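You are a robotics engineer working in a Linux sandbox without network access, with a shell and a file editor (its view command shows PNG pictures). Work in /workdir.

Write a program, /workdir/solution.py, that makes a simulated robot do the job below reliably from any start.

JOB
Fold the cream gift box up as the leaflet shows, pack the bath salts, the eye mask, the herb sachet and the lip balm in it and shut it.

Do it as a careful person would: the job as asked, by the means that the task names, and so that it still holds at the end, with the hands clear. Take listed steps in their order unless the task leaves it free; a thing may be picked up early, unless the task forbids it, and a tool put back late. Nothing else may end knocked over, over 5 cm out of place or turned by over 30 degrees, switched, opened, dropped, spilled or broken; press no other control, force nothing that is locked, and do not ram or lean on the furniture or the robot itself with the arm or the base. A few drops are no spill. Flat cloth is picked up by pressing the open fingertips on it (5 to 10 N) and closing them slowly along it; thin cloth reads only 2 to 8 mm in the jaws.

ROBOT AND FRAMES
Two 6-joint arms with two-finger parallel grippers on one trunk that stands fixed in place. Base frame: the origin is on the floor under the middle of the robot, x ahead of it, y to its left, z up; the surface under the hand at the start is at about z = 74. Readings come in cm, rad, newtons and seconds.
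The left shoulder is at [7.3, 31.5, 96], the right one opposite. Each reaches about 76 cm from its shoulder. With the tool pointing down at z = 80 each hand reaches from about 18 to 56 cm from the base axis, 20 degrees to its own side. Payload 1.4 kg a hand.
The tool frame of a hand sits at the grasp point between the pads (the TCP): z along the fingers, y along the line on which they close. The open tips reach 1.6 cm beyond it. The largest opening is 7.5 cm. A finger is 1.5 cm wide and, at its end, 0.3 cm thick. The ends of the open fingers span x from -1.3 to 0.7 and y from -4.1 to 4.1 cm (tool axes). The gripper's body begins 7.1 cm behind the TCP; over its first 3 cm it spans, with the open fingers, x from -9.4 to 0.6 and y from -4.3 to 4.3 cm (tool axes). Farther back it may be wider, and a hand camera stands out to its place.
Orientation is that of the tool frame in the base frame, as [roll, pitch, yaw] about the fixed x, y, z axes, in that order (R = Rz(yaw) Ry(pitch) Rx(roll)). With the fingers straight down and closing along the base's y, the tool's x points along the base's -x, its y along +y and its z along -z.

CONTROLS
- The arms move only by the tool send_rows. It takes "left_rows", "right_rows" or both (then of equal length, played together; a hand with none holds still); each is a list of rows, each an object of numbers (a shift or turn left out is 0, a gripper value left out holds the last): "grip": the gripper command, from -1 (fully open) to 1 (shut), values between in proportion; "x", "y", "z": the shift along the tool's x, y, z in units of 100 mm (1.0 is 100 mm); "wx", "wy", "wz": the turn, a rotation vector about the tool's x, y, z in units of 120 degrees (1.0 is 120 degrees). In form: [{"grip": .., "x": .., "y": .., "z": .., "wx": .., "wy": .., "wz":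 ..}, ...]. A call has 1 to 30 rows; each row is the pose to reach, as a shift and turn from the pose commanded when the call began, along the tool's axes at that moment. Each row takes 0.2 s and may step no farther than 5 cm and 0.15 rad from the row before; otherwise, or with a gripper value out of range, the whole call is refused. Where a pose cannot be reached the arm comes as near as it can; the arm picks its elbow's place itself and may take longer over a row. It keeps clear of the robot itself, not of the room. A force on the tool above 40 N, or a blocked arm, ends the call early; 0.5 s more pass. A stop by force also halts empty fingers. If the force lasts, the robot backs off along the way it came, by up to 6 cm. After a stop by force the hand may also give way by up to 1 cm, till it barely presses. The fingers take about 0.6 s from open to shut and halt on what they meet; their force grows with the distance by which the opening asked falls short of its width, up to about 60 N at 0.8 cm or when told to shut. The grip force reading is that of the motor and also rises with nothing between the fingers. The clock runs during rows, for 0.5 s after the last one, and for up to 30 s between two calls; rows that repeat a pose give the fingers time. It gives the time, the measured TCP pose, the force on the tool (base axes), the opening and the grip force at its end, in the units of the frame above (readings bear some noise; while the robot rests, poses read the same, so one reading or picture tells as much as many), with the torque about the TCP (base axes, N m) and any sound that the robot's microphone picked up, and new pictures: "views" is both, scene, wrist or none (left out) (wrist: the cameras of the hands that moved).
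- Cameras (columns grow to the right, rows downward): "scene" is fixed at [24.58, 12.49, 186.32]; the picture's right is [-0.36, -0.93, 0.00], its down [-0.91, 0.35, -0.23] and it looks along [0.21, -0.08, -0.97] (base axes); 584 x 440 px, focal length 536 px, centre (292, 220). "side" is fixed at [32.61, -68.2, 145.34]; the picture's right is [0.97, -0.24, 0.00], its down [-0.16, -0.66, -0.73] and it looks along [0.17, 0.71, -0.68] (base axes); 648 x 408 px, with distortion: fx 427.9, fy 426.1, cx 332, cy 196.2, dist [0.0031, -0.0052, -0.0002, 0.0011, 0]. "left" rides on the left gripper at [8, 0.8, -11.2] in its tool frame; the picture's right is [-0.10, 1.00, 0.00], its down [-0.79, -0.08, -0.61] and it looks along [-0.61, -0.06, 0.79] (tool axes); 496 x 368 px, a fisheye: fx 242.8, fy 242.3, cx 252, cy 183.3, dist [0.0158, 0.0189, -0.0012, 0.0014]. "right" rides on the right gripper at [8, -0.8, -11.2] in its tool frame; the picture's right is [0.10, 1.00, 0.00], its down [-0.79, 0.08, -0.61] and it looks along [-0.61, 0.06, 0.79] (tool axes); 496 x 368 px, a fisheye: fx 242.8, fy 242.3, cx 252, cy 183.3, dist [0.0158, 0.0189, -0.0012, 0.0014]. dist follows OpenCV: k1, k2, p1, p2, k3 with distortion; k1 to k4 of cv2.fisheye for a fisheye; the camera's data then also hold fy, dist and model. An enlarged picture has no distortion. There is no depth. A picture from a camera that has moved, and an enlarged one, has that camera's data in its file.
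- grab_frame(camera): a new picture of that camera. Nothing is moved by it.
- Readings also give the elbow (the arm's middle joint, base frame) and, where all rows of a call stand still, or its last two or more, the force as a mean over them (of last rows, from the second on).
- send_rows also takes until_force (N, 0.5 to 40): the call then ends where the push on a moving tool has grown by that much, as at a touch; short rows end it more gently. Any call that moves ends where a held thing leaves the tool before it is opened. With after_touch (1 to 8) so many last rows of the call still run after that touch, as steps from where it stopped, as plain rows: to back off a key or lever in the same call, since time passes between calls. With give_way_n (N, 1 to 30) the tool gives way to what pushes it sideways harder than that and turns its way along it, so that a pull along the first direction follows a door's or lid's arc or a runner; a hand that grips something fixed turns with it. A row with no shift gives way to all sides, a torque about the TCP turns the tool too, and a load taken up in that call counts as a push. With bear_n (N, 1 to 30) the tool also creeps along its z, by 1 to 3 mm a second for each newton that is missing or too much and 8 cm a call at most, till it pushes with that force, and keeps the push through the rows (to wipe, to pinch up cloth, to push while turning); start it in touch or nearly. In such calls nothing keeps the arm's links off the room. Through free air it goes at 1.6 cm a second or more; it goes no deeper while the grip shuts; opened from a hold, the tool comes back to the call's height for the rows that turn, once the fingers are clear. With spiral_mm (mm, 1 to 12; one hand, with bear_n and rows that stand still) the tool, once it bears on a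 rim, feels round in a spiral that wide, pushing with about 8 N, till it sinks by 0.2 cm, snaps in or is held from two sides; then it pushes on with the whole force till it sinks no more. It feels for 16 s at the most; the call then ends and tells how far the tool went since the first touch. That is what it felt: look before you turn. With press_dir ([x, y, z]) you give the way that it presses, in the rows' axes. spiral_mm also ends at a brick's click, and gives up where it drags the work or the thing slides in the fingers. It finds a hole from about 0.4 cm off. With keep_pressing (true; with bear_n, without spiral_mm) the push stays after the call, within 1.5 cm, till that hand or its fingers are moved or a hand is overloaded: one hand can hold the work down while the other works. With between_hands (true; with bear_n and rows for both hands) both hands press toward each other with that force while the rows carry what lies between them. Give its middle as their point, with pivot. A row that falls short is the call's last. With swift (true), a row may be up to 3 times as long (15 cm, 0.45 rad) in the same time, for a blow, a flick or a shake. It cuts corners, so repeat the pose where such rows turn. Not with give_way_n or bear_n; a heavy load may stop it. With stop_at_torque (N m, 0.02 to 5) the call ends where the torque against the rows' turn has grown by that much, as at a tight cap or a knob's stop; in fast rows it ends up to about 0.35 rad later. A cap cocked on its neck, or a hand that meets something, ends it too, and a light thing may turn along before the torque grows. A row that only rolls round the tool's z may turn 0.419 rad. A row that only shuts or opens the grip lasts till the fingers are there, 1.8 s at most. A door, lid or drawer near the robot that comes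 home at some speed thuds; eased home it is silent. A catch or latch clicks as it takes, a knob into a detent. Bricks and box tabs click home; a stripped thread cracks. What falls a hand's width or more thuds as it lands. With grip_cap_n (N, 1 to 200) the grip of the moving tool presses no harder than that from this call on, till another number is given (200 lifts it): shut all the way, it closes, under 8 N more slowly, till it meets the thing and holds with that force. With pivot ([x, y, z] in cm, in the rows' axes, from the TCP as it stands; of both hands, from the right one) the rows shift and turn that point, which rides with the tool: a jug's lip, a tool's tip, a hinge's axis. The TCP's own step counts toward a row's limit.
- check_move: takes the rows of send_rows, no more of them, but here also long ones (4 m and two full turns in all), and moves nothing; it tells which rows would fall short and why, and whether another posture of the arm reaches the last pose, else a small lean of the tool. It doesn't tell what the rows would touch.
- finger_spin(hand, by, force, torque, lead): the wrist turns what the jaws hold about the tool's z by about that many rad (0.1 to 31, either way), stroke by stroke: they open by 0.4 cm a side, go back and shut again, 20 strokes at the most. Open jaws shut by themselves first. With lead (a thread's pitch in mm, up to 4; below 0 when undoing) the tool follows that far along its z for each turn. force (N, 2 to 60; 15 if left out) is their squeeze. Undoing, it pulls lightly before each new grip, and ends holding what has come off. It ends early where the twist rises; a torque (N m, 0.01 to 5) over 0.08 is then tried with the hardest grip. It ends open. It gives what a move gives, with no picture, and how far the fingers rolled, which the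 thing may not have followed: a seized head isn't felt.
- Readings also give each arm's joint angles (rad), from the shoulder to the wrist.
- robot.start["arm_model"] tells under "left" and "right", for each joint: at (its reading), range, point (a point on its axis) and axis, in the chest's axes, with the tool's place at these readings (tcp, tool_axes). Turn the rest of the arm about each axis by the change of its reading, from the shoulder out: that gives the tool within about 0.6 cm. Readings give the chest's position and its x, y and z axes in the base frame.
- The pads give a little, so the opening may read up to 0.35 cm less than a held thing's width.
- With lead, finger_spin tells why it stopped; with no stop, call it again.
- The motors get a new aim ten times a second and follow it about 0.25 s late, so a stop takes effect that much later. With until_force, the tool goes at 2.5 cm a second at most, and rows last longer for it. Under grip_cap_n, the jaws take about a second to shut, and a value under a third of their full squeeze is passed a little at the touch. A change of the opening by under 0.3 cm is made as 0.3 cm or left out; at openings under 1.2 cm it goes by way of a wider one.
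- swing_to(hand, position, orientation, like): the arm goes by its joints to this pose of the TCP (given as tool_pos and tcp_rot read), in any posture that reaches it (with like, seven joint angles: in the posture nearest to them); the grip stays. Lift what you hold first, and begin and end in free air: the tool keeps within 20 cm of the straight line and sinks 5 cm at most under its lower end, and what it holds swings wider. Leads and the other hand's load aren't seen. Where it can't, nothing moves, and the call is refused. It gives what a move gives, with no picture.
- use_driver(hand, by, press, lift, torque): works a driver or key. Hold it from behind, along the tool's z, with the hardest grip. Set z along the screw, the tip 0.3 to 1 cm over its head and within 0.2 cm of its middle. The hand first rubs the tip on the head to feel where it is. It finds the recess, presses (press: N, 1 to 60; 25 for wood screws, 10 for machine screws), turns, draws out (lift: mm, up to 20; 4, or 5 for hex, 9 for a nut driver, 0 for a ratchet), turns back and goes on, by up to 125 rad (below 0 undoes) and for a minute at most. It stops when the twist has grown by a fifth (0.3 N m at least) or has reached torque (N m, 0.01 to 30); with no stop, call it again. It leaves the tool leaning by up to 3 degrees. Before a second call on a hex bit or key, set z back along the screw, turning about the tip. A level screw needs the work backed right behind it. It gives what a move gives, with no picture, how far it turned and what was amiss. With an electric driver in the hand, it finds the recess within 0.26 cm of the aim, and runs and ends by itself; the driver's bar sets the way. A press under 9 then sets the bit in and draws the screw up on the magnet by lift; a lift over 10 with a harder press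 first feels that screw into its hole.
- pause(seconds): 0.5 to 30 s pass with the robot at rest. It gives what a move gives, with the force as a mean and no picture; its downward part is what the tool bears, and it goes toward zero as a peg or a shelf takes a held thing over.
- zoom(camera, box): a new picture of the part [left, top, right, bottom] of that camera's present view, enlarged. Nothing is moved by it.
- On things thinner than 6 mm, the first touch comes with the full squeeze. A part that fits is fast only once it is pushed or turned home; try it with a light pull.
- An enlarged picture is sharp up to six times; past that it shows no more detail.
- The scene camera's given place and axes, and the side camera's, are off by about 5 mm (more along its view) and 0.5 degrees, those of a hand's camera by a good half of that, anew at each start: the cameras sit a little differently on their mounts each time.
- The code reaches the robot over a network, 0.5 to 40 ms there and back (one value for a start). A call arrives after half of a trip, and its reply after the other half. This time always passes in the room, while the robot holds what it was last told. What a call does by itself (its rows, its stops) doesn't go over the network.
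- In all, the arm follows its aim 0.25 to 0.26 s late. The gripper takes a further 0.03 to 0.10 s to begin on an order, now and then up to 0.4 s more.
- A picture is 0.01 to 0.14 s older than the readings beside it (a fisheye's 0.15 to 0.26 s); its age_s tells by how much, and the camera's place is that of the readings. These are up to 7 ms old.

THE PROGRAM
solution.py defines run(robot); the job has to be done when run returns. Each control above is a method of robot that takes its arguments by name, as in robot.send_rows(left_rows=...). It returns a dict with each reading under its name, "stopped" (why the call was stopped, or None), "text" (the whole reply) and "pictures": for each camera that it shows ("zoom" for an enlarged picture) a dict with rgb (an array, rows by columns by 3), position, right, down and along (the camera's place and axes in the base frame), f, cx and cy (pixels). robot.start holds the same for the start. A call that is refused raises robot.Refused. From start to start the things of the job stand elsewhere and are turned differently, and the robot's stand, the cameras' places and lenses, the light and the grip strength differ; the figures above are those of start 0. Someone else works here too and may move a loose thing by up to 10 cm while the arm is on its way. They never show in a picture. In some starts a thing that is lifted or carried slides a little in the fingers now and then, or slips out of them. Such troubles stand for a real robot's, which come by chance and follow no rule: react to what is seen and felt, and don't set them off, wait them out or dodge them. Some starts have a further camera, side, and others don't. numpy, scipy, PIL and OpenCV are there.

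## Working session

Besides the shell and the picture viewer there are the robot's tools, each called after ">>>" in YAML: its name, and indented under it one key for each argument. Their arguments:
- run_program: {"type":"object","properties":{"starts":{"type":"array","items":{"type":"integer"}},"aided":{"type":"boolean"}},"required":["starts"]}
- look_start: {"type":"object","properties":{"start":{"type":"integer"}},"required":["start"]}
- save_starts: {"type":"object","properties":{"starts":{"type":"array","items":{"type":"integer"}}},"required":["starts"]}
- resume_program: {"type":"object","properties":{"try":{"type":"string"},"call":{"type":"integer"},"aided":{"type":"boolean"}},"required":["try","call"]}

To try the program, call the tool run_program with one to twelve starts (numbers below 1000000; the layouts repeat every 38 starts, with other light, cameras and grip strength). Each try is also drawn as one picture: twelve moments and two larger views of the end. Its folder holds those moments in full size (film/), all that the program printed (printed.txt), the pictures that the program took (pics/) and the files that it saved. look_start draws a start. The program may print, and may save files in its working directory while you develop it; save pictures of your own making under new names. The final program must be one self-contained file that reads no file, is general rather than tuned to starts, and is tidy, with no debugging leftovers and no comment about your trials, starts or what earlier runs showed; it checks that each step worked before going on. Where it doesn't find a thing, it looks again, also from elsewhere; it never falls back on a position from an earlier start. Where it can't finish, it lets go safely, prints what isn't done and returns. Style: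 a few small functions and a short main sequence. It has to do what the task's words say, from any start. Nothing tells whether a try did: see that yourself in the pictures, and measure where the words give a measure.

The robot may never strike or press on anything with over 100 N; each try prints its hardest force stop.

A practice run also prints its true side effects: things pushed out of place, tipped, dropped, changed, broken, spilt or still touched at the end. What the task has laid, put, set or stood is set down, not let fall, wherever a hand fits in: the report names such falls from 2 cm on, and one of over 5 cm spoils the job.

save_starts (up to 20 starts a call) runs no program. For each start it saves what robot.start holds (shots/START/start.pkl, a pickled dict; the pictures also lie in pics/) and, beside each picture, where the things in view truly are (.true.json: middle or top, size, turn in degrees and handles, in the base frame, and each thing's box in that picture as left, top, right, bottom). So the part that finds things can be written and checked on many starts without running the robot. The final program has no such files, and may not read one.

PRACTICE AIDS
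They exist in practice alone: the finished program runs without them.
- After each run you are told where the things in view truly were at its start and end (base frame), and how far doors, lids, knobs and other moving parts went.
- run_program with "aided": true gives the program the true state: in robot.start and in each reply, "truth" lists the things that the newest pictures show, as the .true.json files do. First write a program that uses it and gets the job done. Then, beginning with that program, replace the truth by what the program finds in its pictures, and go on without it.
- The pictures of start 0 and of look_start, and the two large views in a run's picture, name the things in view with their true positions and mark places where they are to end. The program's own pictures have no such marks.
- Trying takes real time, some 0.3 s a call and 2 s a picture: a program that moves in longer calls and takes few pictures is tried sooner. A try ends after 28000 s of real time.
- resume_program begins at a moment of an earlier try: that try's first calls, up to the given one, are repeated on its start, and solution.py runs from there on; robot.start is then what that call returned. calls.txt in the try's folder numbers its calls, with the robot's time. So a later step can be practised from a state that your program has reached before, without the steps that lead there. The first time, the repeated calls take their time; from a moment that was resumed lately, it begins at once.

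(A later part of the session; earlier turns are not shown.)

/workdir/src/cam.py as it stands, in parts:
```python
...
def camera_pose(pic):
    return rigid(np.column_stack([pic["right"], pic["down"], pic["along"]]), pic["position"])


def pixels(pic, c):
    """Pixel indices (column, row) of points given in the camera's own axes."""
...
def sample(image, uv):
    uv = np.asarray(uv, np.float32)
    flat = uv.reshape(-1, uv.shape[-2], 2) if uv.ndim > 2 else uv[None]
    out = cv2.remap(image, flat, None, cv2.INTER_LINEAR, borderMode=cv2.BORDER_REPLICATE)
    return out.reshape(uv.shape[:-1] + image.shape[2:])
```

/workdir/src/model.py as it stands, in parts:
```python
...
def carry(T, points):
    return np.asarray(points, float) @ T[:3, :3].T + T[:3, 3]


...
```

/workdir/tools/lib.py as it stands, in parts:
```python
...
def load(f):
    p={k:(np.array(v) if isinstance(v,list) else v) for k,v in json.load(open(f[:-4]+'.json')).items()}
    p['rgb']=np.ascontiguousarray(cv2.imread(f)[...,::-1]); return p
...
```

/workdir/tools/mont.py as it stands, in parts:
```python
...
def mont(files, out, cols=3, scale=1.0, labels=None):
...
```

```bash
cd /workdir; cat src/x_basic.py; cat tools/lib.py tools/mont.py tools/t2.py; ls runs
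```

```text
import pickle
class Bot:
    def __init__(s, robot):
        s.r = robot; s.last = robot.start
        s.cmd = {h: s.pose(h) for h in SIDE}
        s.log=[]
    verbose=True
    def rec(s):
        for k,v in s.last.items():
            if 'reach' in k or 'sound' in k or 'heard' in k: print('  !!',k,v)
        s.log.append((dict(s.cmd),{k:v for k,v in s.last.items() if k not in('pictures','text')}))
        pickle.dump(s.log,open('log.pkl','wb'))
    def pose(s, h):
        return np.array(s.last[h + "_tool_pos"]), Rotation.from_euler("xyz", s.last[h + "_tcp_rot"]).as_matrix()
    def rows(s, h, poses, grip=None):
        p0, R0 = s.cmd[h]; out = []
        for p, R in poses:
            d = R0.T @ (p - p0) / 10; w = np.degrees(rotvec(R0.T @ R)) / 120
            row = dict(zip(["x", "y", "z", "wx", "wy", "wz"], map(float, [*d, *w])))
            if grip is not None: row["grip"] = grip
            out.append(row)
        return out
    def go(s, h, p=None, R=None, grip=None, step=3.0, hold=0, **kw):
        p0, R0 = s.cmd[h]
        p = p0 if p is None else np.array(p, float); R = R0 if R is None else R
        w = rotvec(R0.T @ R)
        n = max(1, int(np.ceil(max(np.linalg.norm(p - p0) / step, np.linalg.norm(w) / 0.13))))
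        poses = [(p0 + (p - p0) * k / n, R0 @ Rotation.from_rotvec(w * k / n).as_matrix()) for k in range(1, n + 1)] + [(p, R)] * hold
        while poses:
            part, poses = poses[:30], poses[30:]
            s.last = s.r.send_rows(**{h + "_rows": s.rows(h, part, grip)}, **kw)
            s.cmd[h] = part[-1]
            if s.last["stopped"]:
                s.cmd[h] = s.pose(h); break
        pm, Rm = s.pose(h); s.rec()
        if s.verbose: print(h, 'cmd', np.round(p, 2), 'err', np.round(pm - p, 2), 'roterr', np.round(np.degrees(rotvec(Rm @ R.T)), 1), 'F', s.last[h + '_force'], s.last['stopped'])
        return s.last
def project(pic, P):
    d = np.asarray(P, float) - pic['position']
    c = np.stack([d @ pic['right'], d @ pic['down'], d @ pic['along']], -1)
    return c[..., :2] / c[..., 2:] * pic['f'] + [pic['cx'], pic['cy']]
def zoom_at(b, cam, P, half):
    pic = b.r.start['pictures'][cam]
    u = project(pic, P); k = half * pic['f'] / np.linalg.norm(np.asarray(P) - pic['position'])
    H, W = pic['rgb'].shape[:2]
    box = [max(0, u[0] - k * W / H), max(0, u[1] - k), min(W, u[0] + k * W / H), min(H, u[1] + k)]
    return b.r.zoom(camera=cam, box=[int(v) for v in box])
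TIP=1.6
def state(b, cam='scene'):
    r=b.r.grab_frame(camera=cam)
    T={t['name']:t for t in r['truth']}
    bx=T.get('cream gift box')
    print('  STATE', bx and (bx['centre'],bx['yaw'],bx['tilt']), {n[15:]:t['now'] for n,t in T.items() if 'now' in t and abs(t['now'])>0.5})
    return T
class BoxF:
    def __init__(s,T):
        t=T['cream gift box']; s.c=np.array(t['centre'])*[1,1,0]+[0,0,74]; s.R=turn(UP,t['yaw'])
    def p(s,v): return s.c+s.R@np.asarray(v,float)
    def d(s,v): return s.R@np.asarray(v,float)
def tip(b,h,p,R=None,**kw):
    R=b.cmd[h][1] if R is None else R
    return b.go(h,np.asarray(p)-TIP*R[:,2],R,**kw)
def tips(b,h,pts,Rs=None,grip=None,**kw):
    Rs=Rs or [b.cmd[h][1]]*len(pts)
    poses=[(np.asarray(p)-TIP*R[:,2],R) for p,R in zip(pts,Rs)]
    b.last=b.r.send_rows(**{h+'_rows':b.rows(h,poses,grip)},**kw)
    b.cmd[h]=poses[-1]
    if b.last['stopped']: b.cmd[h]=b.pose(h)
    pm,Rm=b.pose(h); b.rec()
    print(h,'path err',np.round(pm-poses[-1][0],2),'F',b.last[h+'_force'],b.last['stopped'])
def tipnow(b,h):
    p,R=b.pose(h); return p+TIP*R[:,2]
def lean(az,tilt,xaz):
    """hand leaning towards azimuth az (body is on that side) by tilt, camera towards azimuth xaz (base frame)"""
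    a=np.array([np.cos(np.radians(az)),np.sin(np.radians(az)),0]); x=np.array([np.cos(np.radians(xaz)),np.sin(np.radians(xaz)),0])
    return turn(np.cross(UP,a),tilt)@frame(-UP,x)
KP=np.array([80,80,80,20,10,10.])
def press(b,h,F,**kw):
    p,R=b.pose(h); t=p+TIP*R[:,2]
    Jt=jacobian(h,p,R,t); J=jacobian(h,p,R)
    d=J@(Jt[:3].T@np.asarray(F,float)/100/KP)
    return b.go(h,p+d[:3],Rotation.from_rotvec(d[3:]).as_matrix()@R,step=0.5,**kw)
def touch(b,h,p,R=None,force=5):
    """p: 2d/3d target on the surface"""
    p=np.array(p,float)
    tip(b,h,p+[0,0,1.5],R)
    for k in range(2):
        e=p+[0,0,1.5]-tipnow(b,h); e[2]=0
        b.go(h,b.cmd[h][0]+e)
    z=[]
    for k in range(14):
        z0=tipnow(b,h)[2]
        v=b.verbose; b.verbose=False
        b.go(h,b.cmd[h][0]+[0,0,-0.4]); b.verbose=v
        z.append(round(float(tipnow(b,h)[2]),2))
        if k>1 and z0-z[-1]<0.12: break
    print('touch',h,z,np.round(tipnow(b,h),2))
    return tipnow(b,h)
import sys,json,glob,pickle,os
sys.path.insert(0,'/workdir/tools')
from mont import mont
for _f in os.environ.get('MODS','kin model cam').split():
    exec(open(f'/workdir/src/{_f}.py').read())
np.set_printoptions(precision=2,suppress=True,linewidth=170)
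def load(f):
    p={k:(np.array(v) if isinstance(v,list) else v) for k,v in json.load(open(f[:-4]+'.json')).items()}
    p['rgb']=np.ascontiguousarray(cv2.imread(f)[...,::-1]); return p
def truthT(T):
    if isinstance(T,list): T={t['name']:t for t in T}
    t=T['cream gift box']; return rigid(turn(UP,t['yaw']),[*t['centre'][:2],74.0])
import sys, cv2, numpy as np
def mont(files, out, cols=3, scale=1.0, labels=None):
    ims=[cv2.imread(f) if isinstance(f,str) else f for f in files]
    h=max(i.shape[0] for i in ims); w=max(i.shape[1] for i in ims)
    rows=(len(ims)+cols-1)//cols
    M=np.zeros((rows*h,cols*w,3),np.uint8)
    for k,i in enumerate(ims):
        r,c=divmod(k,cols)
        M[r*h:r*h+i.shape[0],c*w:c*w+i.shape[1]]=i
        t=labels[k] if labels else (files[k][-28:] if isinstance(files[k],str) else str(k))
        cv2.putText(M,t,(c*w+3,r*h+14),cv2.FONT_HERSHEY_SIMPLEX,0.45,(0,255,255),1)
    if scale!=1: M=cv2.resize(M,None,fx=scale,fy=scale,interpolation=cv2.INTER_AREA if scale<1 else cv2.INTER_CUBIC)
    cv2.imwrite(out,M)
if __name__=='__main__':
    mont(sys.argv[4:],sys.argv[1],int(sys.argv[2]),float(sys.argv[3]))
from lib import *
def flat_edges():
    S=20; m=np.zeros((60*S,32*S),np.uint8)
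    f=lambda o:((np.array(o)+[16,22])*S*16).astype(np.int32)
    for n,(_,_,_,o) in PANELS.items(): cv2.fillPoly(m,[f(o)],1,shift=4)
    P=[];N=[]
    for n,(_,_,_,o) in PANELS.items():
        o=np.array(o)
        for a,b in zip(o,np.roll(o,-1,0)):
            L=np.linalg.norm(b-a)
            if L<0.8: continue
            t=(b-a)/L; nn=np.array([t[1],-t[0]])
            for s in np.arange(0.25,L-0.2,0.4):
                p=a+t*s
                g=lambda p:m[int((p[1]+22)*S),int((p[0]+16)*S)]
                for sg in (1,-1):
                    if not g(p+sg*nn*.2) and not g(p+sg*nn*.8): P.append(p);N.append(sg*nn)
    return np.array(P),np.array(N)
EP,EN=flat_edges()
def fitflat(p,Tb):
    rgb=cv2.GaussianBlur(p['rgb'].astype(np.float32),(0,0),0.7)
    lum=rgb.mean(2); ch=(rgb[...,0]-rgb[...,2])/(lum+10)
    C=np.linalg.inv(camera_pose(p))@Tb
    for rad in (14,10,7,4,3,2,2):
        eye=np.linalg.inv(C)[:3,3]
        facing=((eye[:2]-EP)*EN).sum(1)>0
        P=np.c_[EP,np.where(facing,0.0,0.3)]
        X=carry(C,P); u=pixels(p,X)
        t=pixels(p,carry(C,P+0.05*np.c_[-EN[:,1],EN[:,0],0*EN[:,0]]))-u
        n=np.c_[t[:,1],-t[:,0]];n/=np.linalg.norm(n,axis=1)[:,None]
        o=pixels(p,carry(C,P+0.05*np.c_[EN,0*EN[:,0]]))-u
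        n*=np.sign((n*o).sum(1))[:,None]
        s=np.arange(-rad-2,rad+2.01,0.5)
        uv=u[:,None]+n[:,None]*s[None,:,None]
        c=sample(ch,uv); l=sample(lum,uv)
        g=c[:,:-4]-c[:,4:]; g[np.minimum(l[:,:-4],l[:,4:])<55]=0
        g2=g[:,2:-2]; k=g2.argmax(1)+2; i=np.arange(len(k))
        a,b_,d=g[i,k-1],g[i,k],g[i,k+1]
        off=s[2:-2][k]+0.25*np.clip((a-d)/(a-2*b_+d-1e-9),-1,1)
        ok=(b_>0.12)&(u[:,0]>5)&(u[:,0]<490)&(u[:,1]>5)&(u[:,1]<362)&(X[:,2]>2)
        J=[]
        for j in range(6):
            d=np.zeros(6);d[j]=1e-3
            J.append(((pixels(p,X+d[:3]+np.cross(d[3:],X))-u)*n).sum(1)/1e-3)
        J=np.array(J).T[ok];r=off[ok];x=np.zeros(6)
        for it in range(4):
            w=1/(1+((r-J@x)/(rad/4))**2)
            H=J.T@(J*w[:,None])+np.diag([1,1,1,400,400,400])
            x=np.linalg.solve(H,J.T@(w*r))
        C=rigid(Rotation.from_rotvec(x[3:]).as_matrix(),x[:3])@C
    return C,ok.sum(),np.median(abs(r-J@x)),np.sqrt(np.diag(np.linalg.inv(H)))
if __name__=='__main__':
    L=pickle.load(open('runs/009_start22/log.pkl','rb'))
    fs=sorted(f for f in glob.glob('runs/009_start22/pics/*.png') if '/000' not in f)
    out=[]
    for f in fs:
        k=int(os.path.basename(f)[:3]);h=f[:-4].split('_')[-1]
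        p=load(f); cmd,r=min(L,key=lambda e:np.linalg.norm(np.array(e[1][h+'_tool_pos'])+Rotation.from_euler('xyz',e[1][h+'_tcp_rot']).as_matrix()@[8,0.8*SIDE[h],-11.2]-p['position']))
        Tb=truthT(r['truth'])
        C,n,res,sd=fitflat(p,Tb)
        Tc=Tb@np.linalg.inv(C); E=Tc@np.linalg.inv(camera_pose(p))
        R=Rotation.from_euler('xyz',r[h+'_tcp_rot']).as_matrix(); tp=np.array(r[h+'_tool_pos'])+1.6*R[:,2]
        q=np.delete(r[h+'_joint angles'],2); qc=joints_for(h,*cmd[h])[0]
        e=carry(E,tp)-tp; w=rotvec(E[:3,:3])
        dq=np.linalg.solve(jacobian(h,np.array(r[h+'_tool_pos']),R,tp),np.r_[e,w])
        print(k,h[0],n,'%.2f'%res,'tip',e,'rot',np.degrees(w).round(1),'dq',(dq*1000).round(0),'cmd-q',((qc-q)*1000).round(0))
        out.append((h,q,qc,E,tp,R,sd))
    pickle.dump(out,open('v/cal.pkl','wb'))
003_start7
004_start7
005_start15
006_start37
007_start37
008_start37
009_start22
```

View /workdir/start0/pics/000_scene.png

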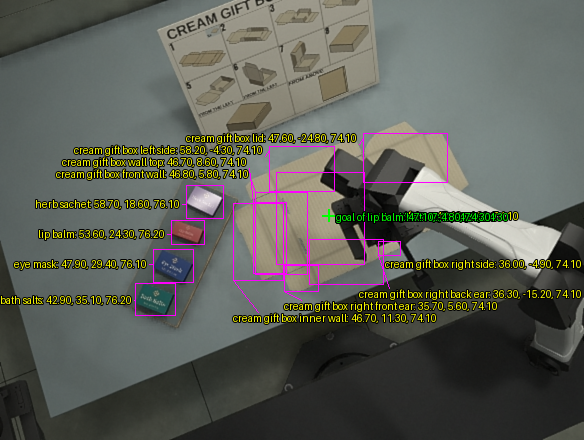

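```bash
cd /workdir; ls v | head -50; cat src/x3.py src/x4.py; python3 - <<'E'
import json
T=json.load(open('shots/0/pics/000_scene.true.json'))
print(type(T)); 
for t in (T if isinstance(T,list) else T['things'])[:30]: print({k:v for k,v in t.items() if k not in('box',)})
E
```

```text
a.png
b.png
blank_raw.png
cal.pkl
def run(robot):
    b = Bot(robot); b.verbose=False
    rng=np.random.default_rng(0)
    b.go('left',[30,50,100],grip=1)
    b.go('right',[30,-25,95],grip=1)
    for k in range(25):
        R=lean(rng.uniform(-180,-90),rng.uniform(0,35),rng.uniform(-200,-80))
        tip(b,'right',[rng.uniform(25,42),rng.uniform(-35,0),rng.uniform(82,90)],R)
    # small steps
    R=lean(-120,25,-120)
    tip(b,'right',[35,-50,85],R)
    for d in ([0.1,0,0],[0,0.1,0],[0,0,0.1]):
        for sg in (1,-1):
            for k in range(12): b.go('right',b.cmd['right'][0]+sg*np.array(d))
    tip(b,'right',[35,-50,76],R)
    for k in range(16): b.go('right',b.cmd['right'][0]+[0,0,-0.25])
    for k in range(16): b.go('right',b.cmd['right'][0]+[0,0,0.25])
def run(robot):
    b = Bot(robot); b.verbose=False
    rng=np.random.default_rng(1)
    B=BoxF({t['name']:t for t in robot.start['truth']})
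    for h in ('right','left'):
        s=SIDE[h]
        o='left' if h=='right' else 'right'
        b.go(o,[28,-s*45,100],frame(-UP,[-1,0,0]),grip=1)
        b.go(h,grip=1,hold=3)
        for k in range(7):
            while True:
                R=lean(s*rng.uniform(70,170),rng.uniform(0,35),s*rng.uniform(60,200))
                p=B.p([rng.uniform(-10,8),rng.uniform(-8,12),rng.uniform(5,9)])
                if joint_margin(h,p-TIP*R[:,2],R)>0.2: break
            tip(b,h,p,R)
            for j in range(3):
                d=rng.normal(size=3); d[2]*=0.5; d=unit(d)*2.5; w=unit(rng.normal(size=3))*0.15
                sg=(1,-1,1)[j]
                if j!=1: dd,ww=d,w
                tip(b,h,p+sg*dd,Rotation.from_rotvec(sg*ww).as_matrix()@R)
                tip(b,h,p,R,step=0.4,hold=2,views='wrist')
        R=lean(s*120,30,s*120)
        tip(b,h,B.p([0,0,5]),R)
        touch(b,h,B.p([0,0,0.3]))
        for F in (2,8,16,0):
            press(b,h,[0,0,-F],hold=2,views='wrist')
        tip(b,h,B.p([0,0,12]),R)
<class 'dict'>
{'name': 'cream gift box', 'centre': [47.1, -4.6, 74.1], 'size': [17.3, 15.8, 0.3], 'yaw': -178.0, 'tilt': 0, 'foot_top_z': [74.0, 74.3]}
{'name': 'bath salts', 'centre': [42.9, 35.1, 76.2], 'size': [6.6, 4.4, 2.0], 'yaw': -132.0, 'tilt': 0, 'foot_top_z': [75.2, 77.2]}
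{'name': 'cream gift box inside', 'top': [47.1, -4.8, 74.3], 'size': [14.6, 12.1], 'yaw': -178.0}
{'name': 'eye mask', 'centre': [47.9, 29.4, 76.1], 'size': [7.0, 4.2, 1.8], 'yaw': -137.0, 'tilt': 0, 'foot_top_z': [75.2, 77.0]}
{'name': 'herb sachet', 'centre': [58.7, 18.6, 76.1], 'size': [6.4, 4.4, 1.8], 'yaw': -138.0, 'tilt': 0, 'foot_top_z': [75.2, 77.0]}
{'name': 'lip balm', 'centre': [53.6, 24.3, 76.2], 'size': [6.2, 3.0, 2.0], 'yaw': -131.0, 'tilt': 0, 'foot_top_z': [75.2, 77.2]}
{'name': 'cream gift box right side', 'centre': [36.0, -4.9, 74.1], 'moves': 'turns', 'axis': [-0.03, 1.0, 0.0], 'pivot': [38.4, -4.8, 74.1], 'now': 0.0, 'shut_open': [90.0, 0.0]}
{'name': 'cream gift box right back ear', 'centre': [36.3, -15.2, 74.1], 'handles': [[36.8, -17.3, 74.1]], 'moves': 'turns', 'axis': [-1.0, -0.03, 0.0], 'pivot': [36.1, -12.5, 74.1], 'now': 0.0, 'shut_open': [90.0, 0.0]}
{'name': 'cream gift box right front ear', 'centre': [35.7, 5.6, 74.1], 'handles': [[36.1, 7.9, 74.1]], 'moves': 'turns', 'axis': [1.0, 0.03, 0.0], 'pivot': [35.7, 2.7, 74.1], 'now': -0.0, 'shut_open': [90.0, 0.0]}
{'name': 'cream gift box back wall', 'centre': [47.4, -15.0, 74.1], 'moves': 'turns', 'axis': [-1.0, -0.03, 0.0], 'pivot': [47.3, -12.5, 74.1], 'now': -0.0, 'shut_open': [90.0, 0.0]}
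{'name': 'cream gift box right lid wing', 'centre': [37.6, -25.4, 74.1], 'handles': [[36.2, -26.6, 74.1]], 'moves': 'turns', 'axis': [-0.03, 1.0, 0.0], 'pivot': [39.4, -25.1, 74.1], 'now': 0.0, 'shut_open': [90.0, 0.0]}
{'name': 'cream gift box front wall', 'centre': [46.8, 5.8, 74.1], 'moves': 'turns', 'axis': [1.0, 0.03, 0.0], 'pivot': [46.9, 3.3, 74.1], 'now': -0.0, 'shut_open': [90.0, 0.0]}
{'name': 'cream gift box lid', 'centre': [47.6, -24.8, 74.1], 'moves': 'turns', 'axis': [-1.0, -0.03, 0.0], 'pivot': [47.4, -17.4, 74.1], 'now': 0.0, 'shut_open': [90.0, 0.0]}
{'name': 'cream gift box wall top', 'centre': [46.7, 8.6, 74.1], 'moves': 'turns', 'axis': [1.0, 0.03, 0.0], 'pivot': [46.7, 8.2, 74.1], 'now': -0.0, 'shut_open': [90.0, 0.0]}
{'name': 'cream gift box inner wall', 'centre': [46.7, 11.3, 74.1], 'handles': [[46.6, 12.9, 74.1]], 'moves': 'turns', 'axis': [1.0, 0.03, 0.0], 'pivot': [46.7, 8.9, 74.1], 'now': 0.0, 'shut_open': [90.0, 0.0]}
{'name': 'cream gift box left side', 'centre': [58.2, -4.3, 74.1], 'moves': 'turns', 'axis': [0.03, -1.0, 0.0], 'pivot': [55.7, -4.4, 74.1], 'now': 0.0, 'shut_open': [90.0, 0.0]}
```

```bash
cd /workdir; ls runs/003_start7/pics runs/004_start7/pics runs/008_start37/pics | head -60; cat runs/008_start37/printed.txt | cut -c1-200 | head -70; cat src/x2.py
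```

```text
runs/003_start7/pics:
000_left.json
000_left.png
000_right.json
000_right.png
000_scene.json
000_scene.png
000_side.json
000_side.png
001_zoom.json
001_zoom.png
002_zoom.json
002_zoom.png
003_zoom.json
003_zoom.png
004_zoom.json
004_zoom.png
005_zoom.json
005_zoom.png
006_zoom.json
006_zoom.png

runs/004_start7/pics:
000_left.json
000_left.png
000_right.json
000_right.png
000_scene.json
000_scene.png
000_side.json
000_side.png
002_zoom.json
002_zoom.png
003_zoom.json
003_zoom.png
004_zoom.json
004_zoom.png
005_zoom.json
005_zoom.png
006_zoom.json
006_zoom.png
007_zoom.json
007_zoom.png
008_zoom.json
008_zoom.png
009_zoom.json
009_zoom.png
010_zoom.json
010_zoom.png
011_zoom.json
011_zoom.png
014_zoom.json
014_zoom.png
015_zoom.json
015_zoom.png
016_zoom.json
016_zoom.png
017_right.json
017_right.png
019_zoom.json
touch left [76.1, 75.58, 75.26, 75.02, 74.99] [34.87 -1.43 74.99]
[-5.9, 5.5, 21.1] [34.78317827 -1.29779158 74.73907189]
  STATE ([34.5, -6.3, 74.1], 176.0, 0) {}
touch right [75.57, 75.2, 74.9, 74.52, 74.31, 74.13, 74.12] [ 49.33 -10.18  74.12]
[-15.06   2.83   0.12] [-2.1, -1.6, 4.3]
  STATE ([34.5, -6.3, 74.1], 176.0, 0) {}
[-14.83   2.87   0.26] [7.1, 1.3, 1.3]
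  STATE ([34.5, -6.3, 74.1], 176.0, 0) {}
right path err [ 0.23 -0.27 -0.72] F [6.9, 1.3, -1.7] None
[-12.01   3.27   1.19] [6.9, 1.3, -1.7]
  STATE ([34.5, -6.3, 74.1], 176.0, 0) {}
right path err [-0.12 -0.4  -0.69] F [5.9, 1.2, -1.2] None
[-10.34   3.42   2.54] [5.9, 1.2, -1.2]
  STATE ([34.5, -6.4, 74.1], 176.0, 0) {}
right path err [ 0.   -0.36 -0.63] F [4.8, 1.0, -1.1] None
[-10.56   3.38   2.78] [4.8, 1.0, -1.1]
  STATE ([34.5, -6.4, 74.1], 176.0, 0) {}
right path err [-0.16  0.03  0.34] F [-5.3, -1.5, 0.4] None
[-12.15   2.98   1.44] [-5.3, -1.5, 0.4]
  STATE ([34.5, -6.4, 74.1], 176.0, 0) {}
right path err [-0.13 -0.39 -0.66] F [1.4, 0.3, -0.7] None
[-9.19  3.41  3.2 ] [1.4, 0.3, -0.7]
  STATE ([34.5, -6.4, 74.1], 176.0, 0) {}
right path err [-0.21  0.02  0.39] F [-5.0, -0.6, 1.5] None
[-12.11   3.     1.49] [-5.0, -0.6, 1.5]
  STATE ([34.6, -6.4, 74.1], 176.0, 0) {}
right path err [ 0.05 -0.41 -0.66] F [5.3, 0.8, -1.4] None
[-8.06  3.42  3.2 ] [5.3, 0.8, -1.4]
  STATE ([34.6, -6.4, 74.1], 176.0, 0) {}
right path err [-0.25  0.03  0.32] F [-9.2, -2.0, 0.8] None
[-12.06   2.99   1.42] [-9.2, -2.0, 0.8]
  STATE ([34.6, -6.4, 74.1], 176.0, 0) {}
right path err [-0.02 -0.36 -0.56] F [4.1, 2.1, -0.7] None
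[-6.74  3.38  2.85] [4.1, 2.1, -0.7]
  STATE ([34.6, -6.4, 74.1], 176.0, 0) {}
right path err [-0.16  0.03  0.33] F [-6.4, -1.4, 1.2] None
[-12.16   2.98   1.43] [-6.4, -1.4, 1.2]
  STATE ([34.6, -6.4, 74.1], 176.0, 0) {}
right path err [-0.12 -0.37 -0.62] F [4.4, 1.4, -2.2] None
[-5.63  3.39  1.94] [4.4, 1.4, -2.2]
  STATE ([34.6, -6.4, 74.1], 176.0, 0) {}
right path err [-0.27 -0.06  0.36] F [-5.4, -1.4, 1.2] None
[-12.05   3.08   1.46] [-5.4, -1.4, 1.2]
  STATE ([34.6, -6.4, 74.1], 176.0, 0) {}
  STATE ([34.6, -6.4, 74.1], 176.0, 0) {}
def run(robot):
    b = Bot(robot); b.verbose=False
    B=BoxF({t['name']:t for t in robot.start['truth']})
    b.go('right',[30,-25,95],grip=1)
    RL=lean(130,35,130)
    tip(b,'left',B.p([0,-5,8]),RL,grip=1)
    touch(b,'left',B.p([0,-5,0.3]))
    press(b,'left',[0,0,-14]); print(b.last['left_force'],tipnow(b,'left'))
    B=BoxF(state(b,'side'))
    RR=lean(-70,30,-90)
    tip(b,'right',B.p([-14.8,3,6]),RR)
    z0=touch(b,'right',B.p([-14.8,3,0]))[2]-74
    def st(): print(np.round(B.R.T@(tipnow(b,'right')-B.c),2),b.last['right_force']); state(b,'side')
    st()
    tip(b,'right',B.p([-12.8,3,z0-0.3]),step=0.4); st()
    def arc(a,r): return B.p([-8.65-r*np.cos(np.radians(a)),3,z0+r*np.sin(np.radians(a))])
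    tips(b,'right',[arc(a,4.1-a/30*0.5) for a in range(3,31,3)]); st()
    tips(b,'right',[arc(a,3.6) for a in range(33,61,3)]); st()
    for A in (60,80,100,120,140):
        tips(b,'right',[arc(a,3.8) for a in range(30,A+1,5)]); st()
        tips(b,'right',[arc(a,3.8) for a in range(A,14,-5)]); st()
    robot.pause(seconds=20); state(b,'side')
```

```bash
cd /workdir; python3 tools/mont.py v/a.png 2 1 runs/003_start7/pics/001_zoom.png runs/003_start7/pics/002_zoom.png runs/003_start7/pics/003_zoom.png runs/003_start7/pics/004_zoom.png runs/003_start7/pics/005_zoom.png runs/003_start7/pics/006_zoom.png
```

```text
(no output)
```

View /workdir/v/a.png

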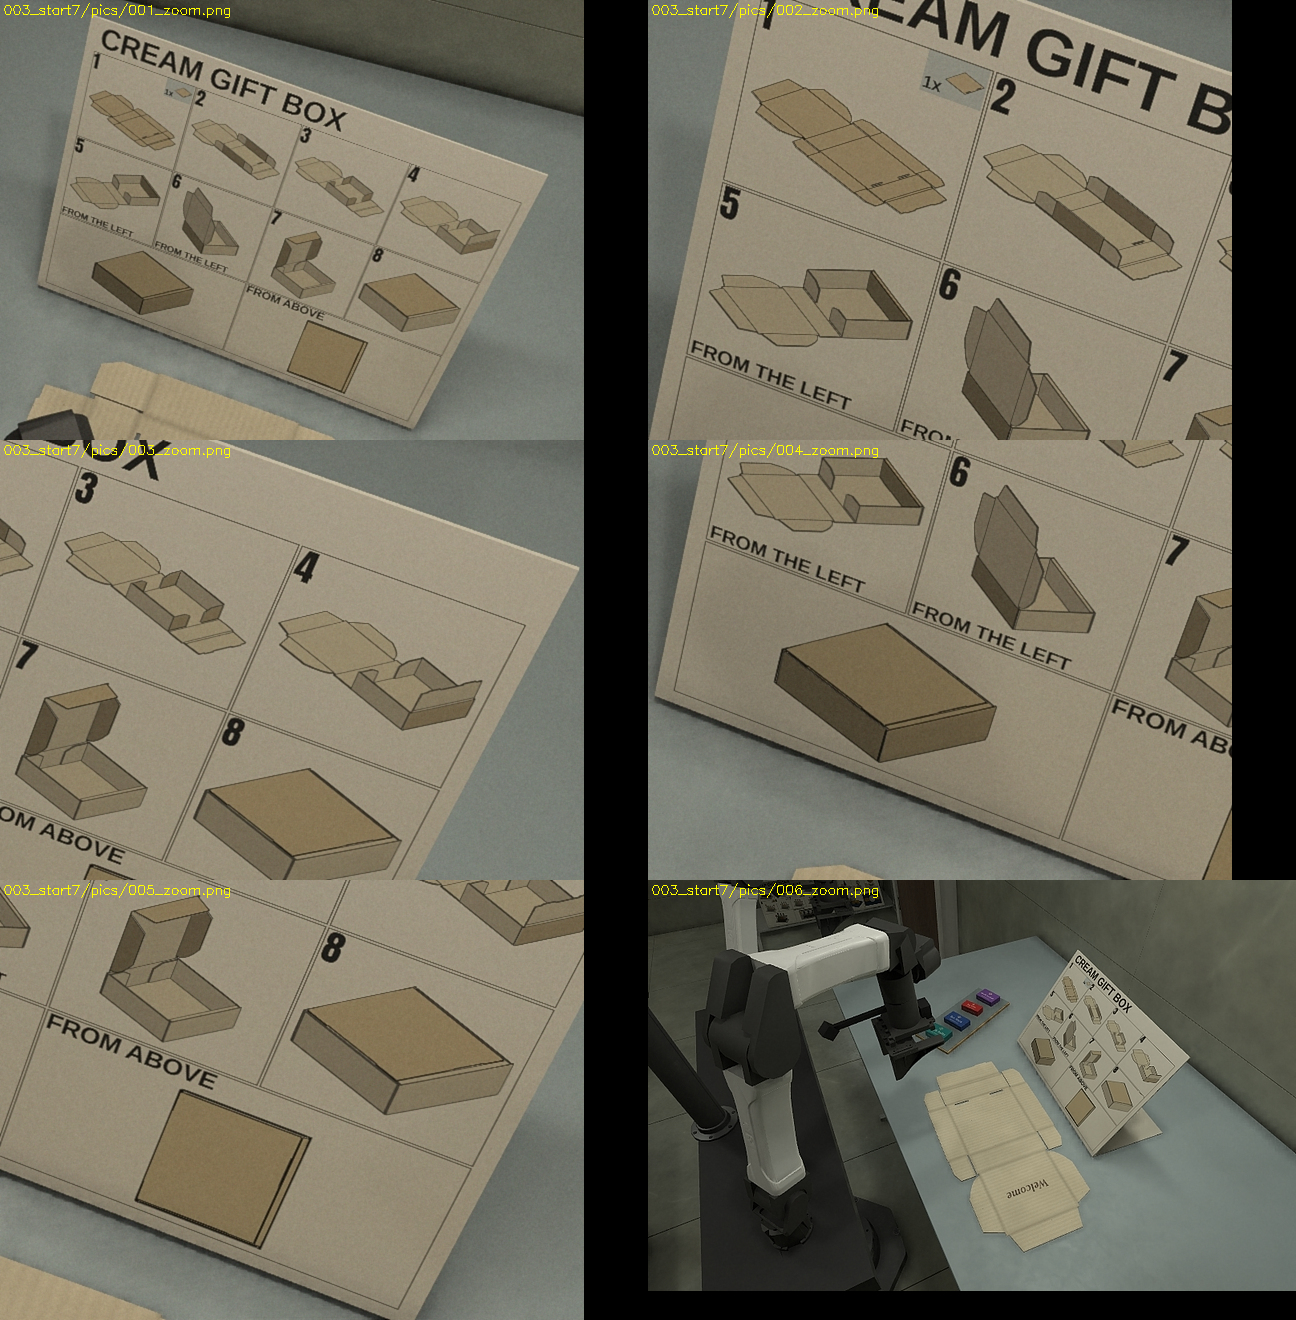

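View /workdir/runs/008_start37/film.png

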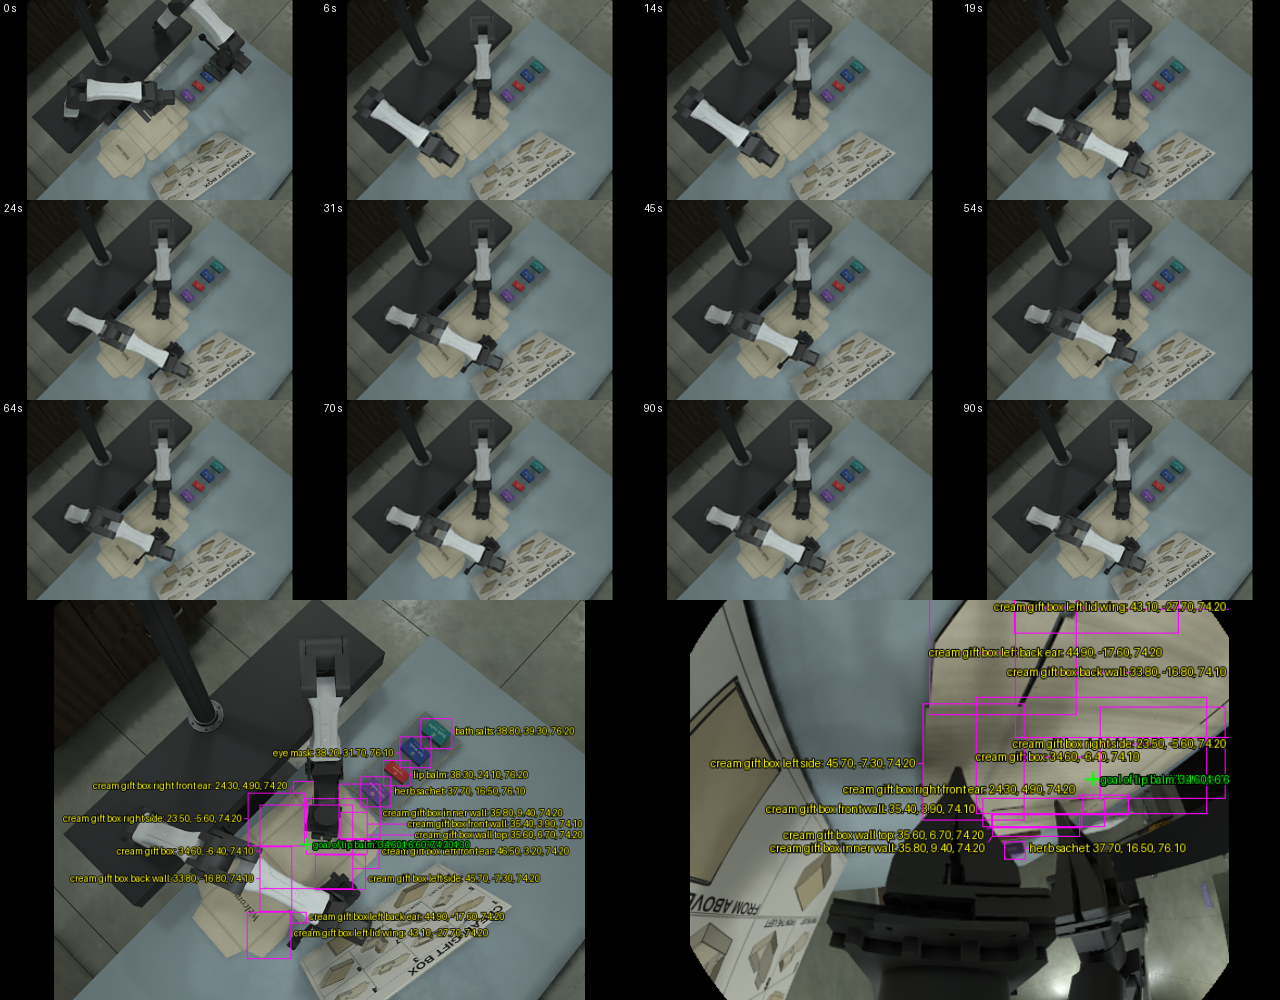

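```bash
cd /workdir; cat tools/t3.py; python3 - <<'E'
import sys; sys.path.insert(0,'tools')
from lib import *
ims=[]
for s,h in ((0,'right'),(5,'left'),(22,'right'),(9,'right')):
    im=cv2.imread(f'shots/{s}/pics/000_{h}.png'); ims.append(im)
f=sorted(glob.glob('runs/009_start22/pics/*right.png'))
ims+= [cv2.imread(f[3]),cv2.imread(f[-2])]
mont(ims,'v/a.png',3,1.0)
E
```

```text
from lib import *
ims=[]
for s in (0,1,4,7,16,19,22,23):
    d=pickle.load(open(f'shots/{s}/start.pkl','rb'))
    h='right'
    p=d['pictures'][h]
    R=Rotation.from_euler('xyz',d[h+'_tcp_rot']).as_matrix()
    T=np.linalg.inv(camera_pose(p))@rigid(R,d[h+'_tool_pos'])
    if s<2: print(np.linalg.inv(T).round(4).tolist())
    for y in (-3.85,3.85):
        u=pixels(p,carry(T,[0.45,y,1.6]))
        x0,y0=(u-20).astype(int)
        im=cv2.resize(p['rgb'][y0:y0+40,x0:x0+40,::-1],None,fx=5,fy=5,interpolation=cv2.INTER_CUBIC)
        cv2.circle(im,tuple(((u-[x0,y0]+.5)*5).astype(int)),2,(0,0,255),-1)
        ims.append(im)
mont(ims,'v/a.png',8,1)
```

View /workdir/v/a.png

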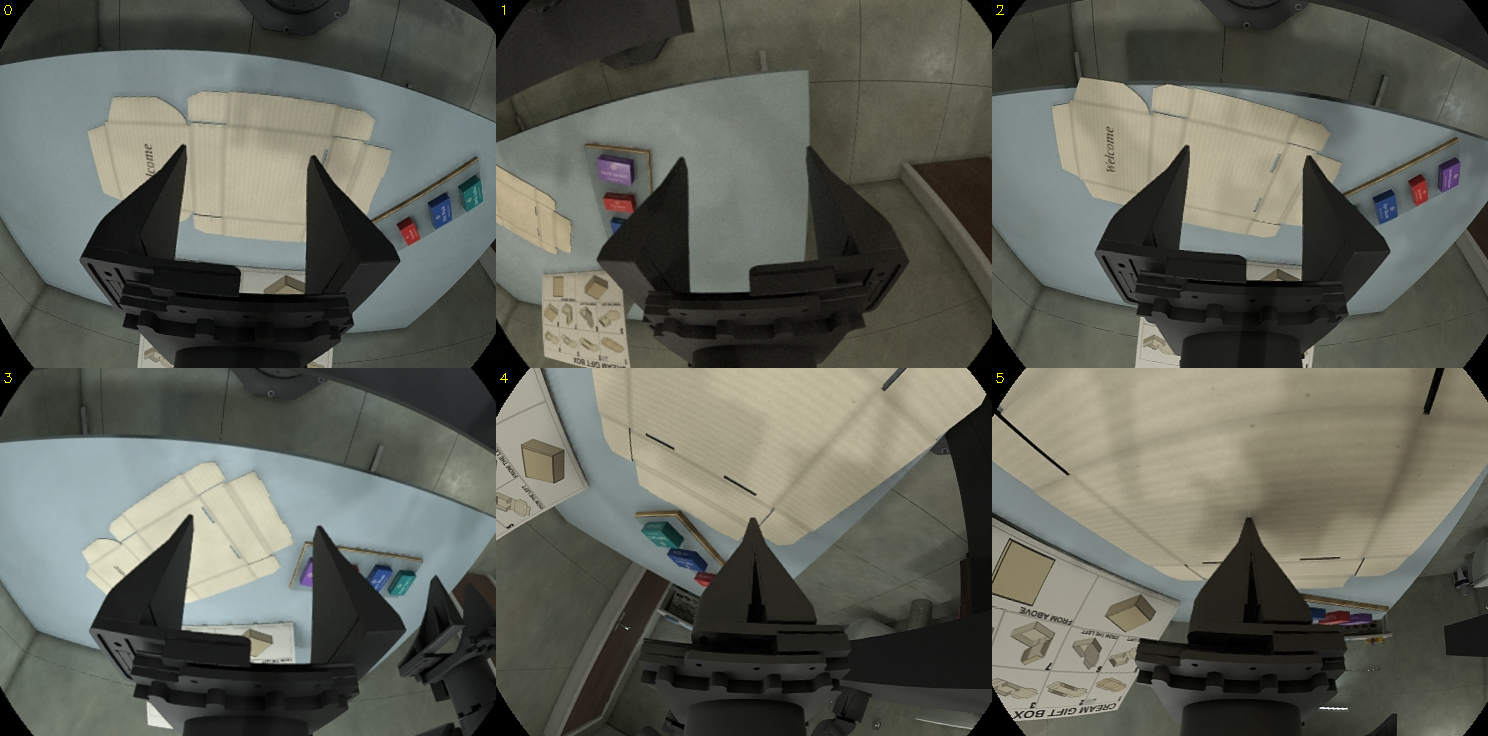

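```bash
cd /workdir; cat tools/rect.py; cat > tools/layouts.py <<'E'
from lib import *
ims=[]
for s in range(38):
    p=load(f'shots/{s}/pics/000_scene.png')
    S=2.2
    X,Y=np.meshgrid(np.arange(100,5,-1/S),np.arange(62,-72,-1/S),indexing='ij')
    P=np.stack([X,Y,X*0+74],-1)
    im=sample(p['rgb'],pixels(p,carry(np.linalg.inv(camera_pose(p)),P.reshape(-1,3)).reshape(P.shape)))[...,::-1].copy()
    for y in (30,-30): cv2.circle(im,(int((62-y)*S),int((100-6)*S)),4,(0,0,255),-1)
    for x in (20,40,60): cv2.line(im,(0,int((100-x)*S)),(12,int((100-x)*S)),(0,255,0))
    ims.append(im)
mont(ims[:20],'v/a.png',5,1,[str(i) for i in range(20)])
mont(ims[20:],'v/b.png',5,1,[str(i) for i in range(20,38)])
E
python3 tools/layouts.py
```

```text
import json,cv2,numpy as np,glob,sys
sys.path.insert(0,'/workdir/src')
from kin import *
def load(f):
    p={k:(np.array(v) if isinstance(v,list) else v) for k,v in json.load(open(f[:-4]+'.json')).items()}
    p['rgb']=cv2.imread(f)[...,::-1]; return p
def project(pic, P):
    d = np.asarray(P, float) - pic['position']
    c = np.stack([d @ pic['right'], d @ pic['down'], d @ pic['along']], -1)
    return c[..., :2] / c[..., 2:] * pic['f'] + [pic['cx'], pic['cy']]
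```

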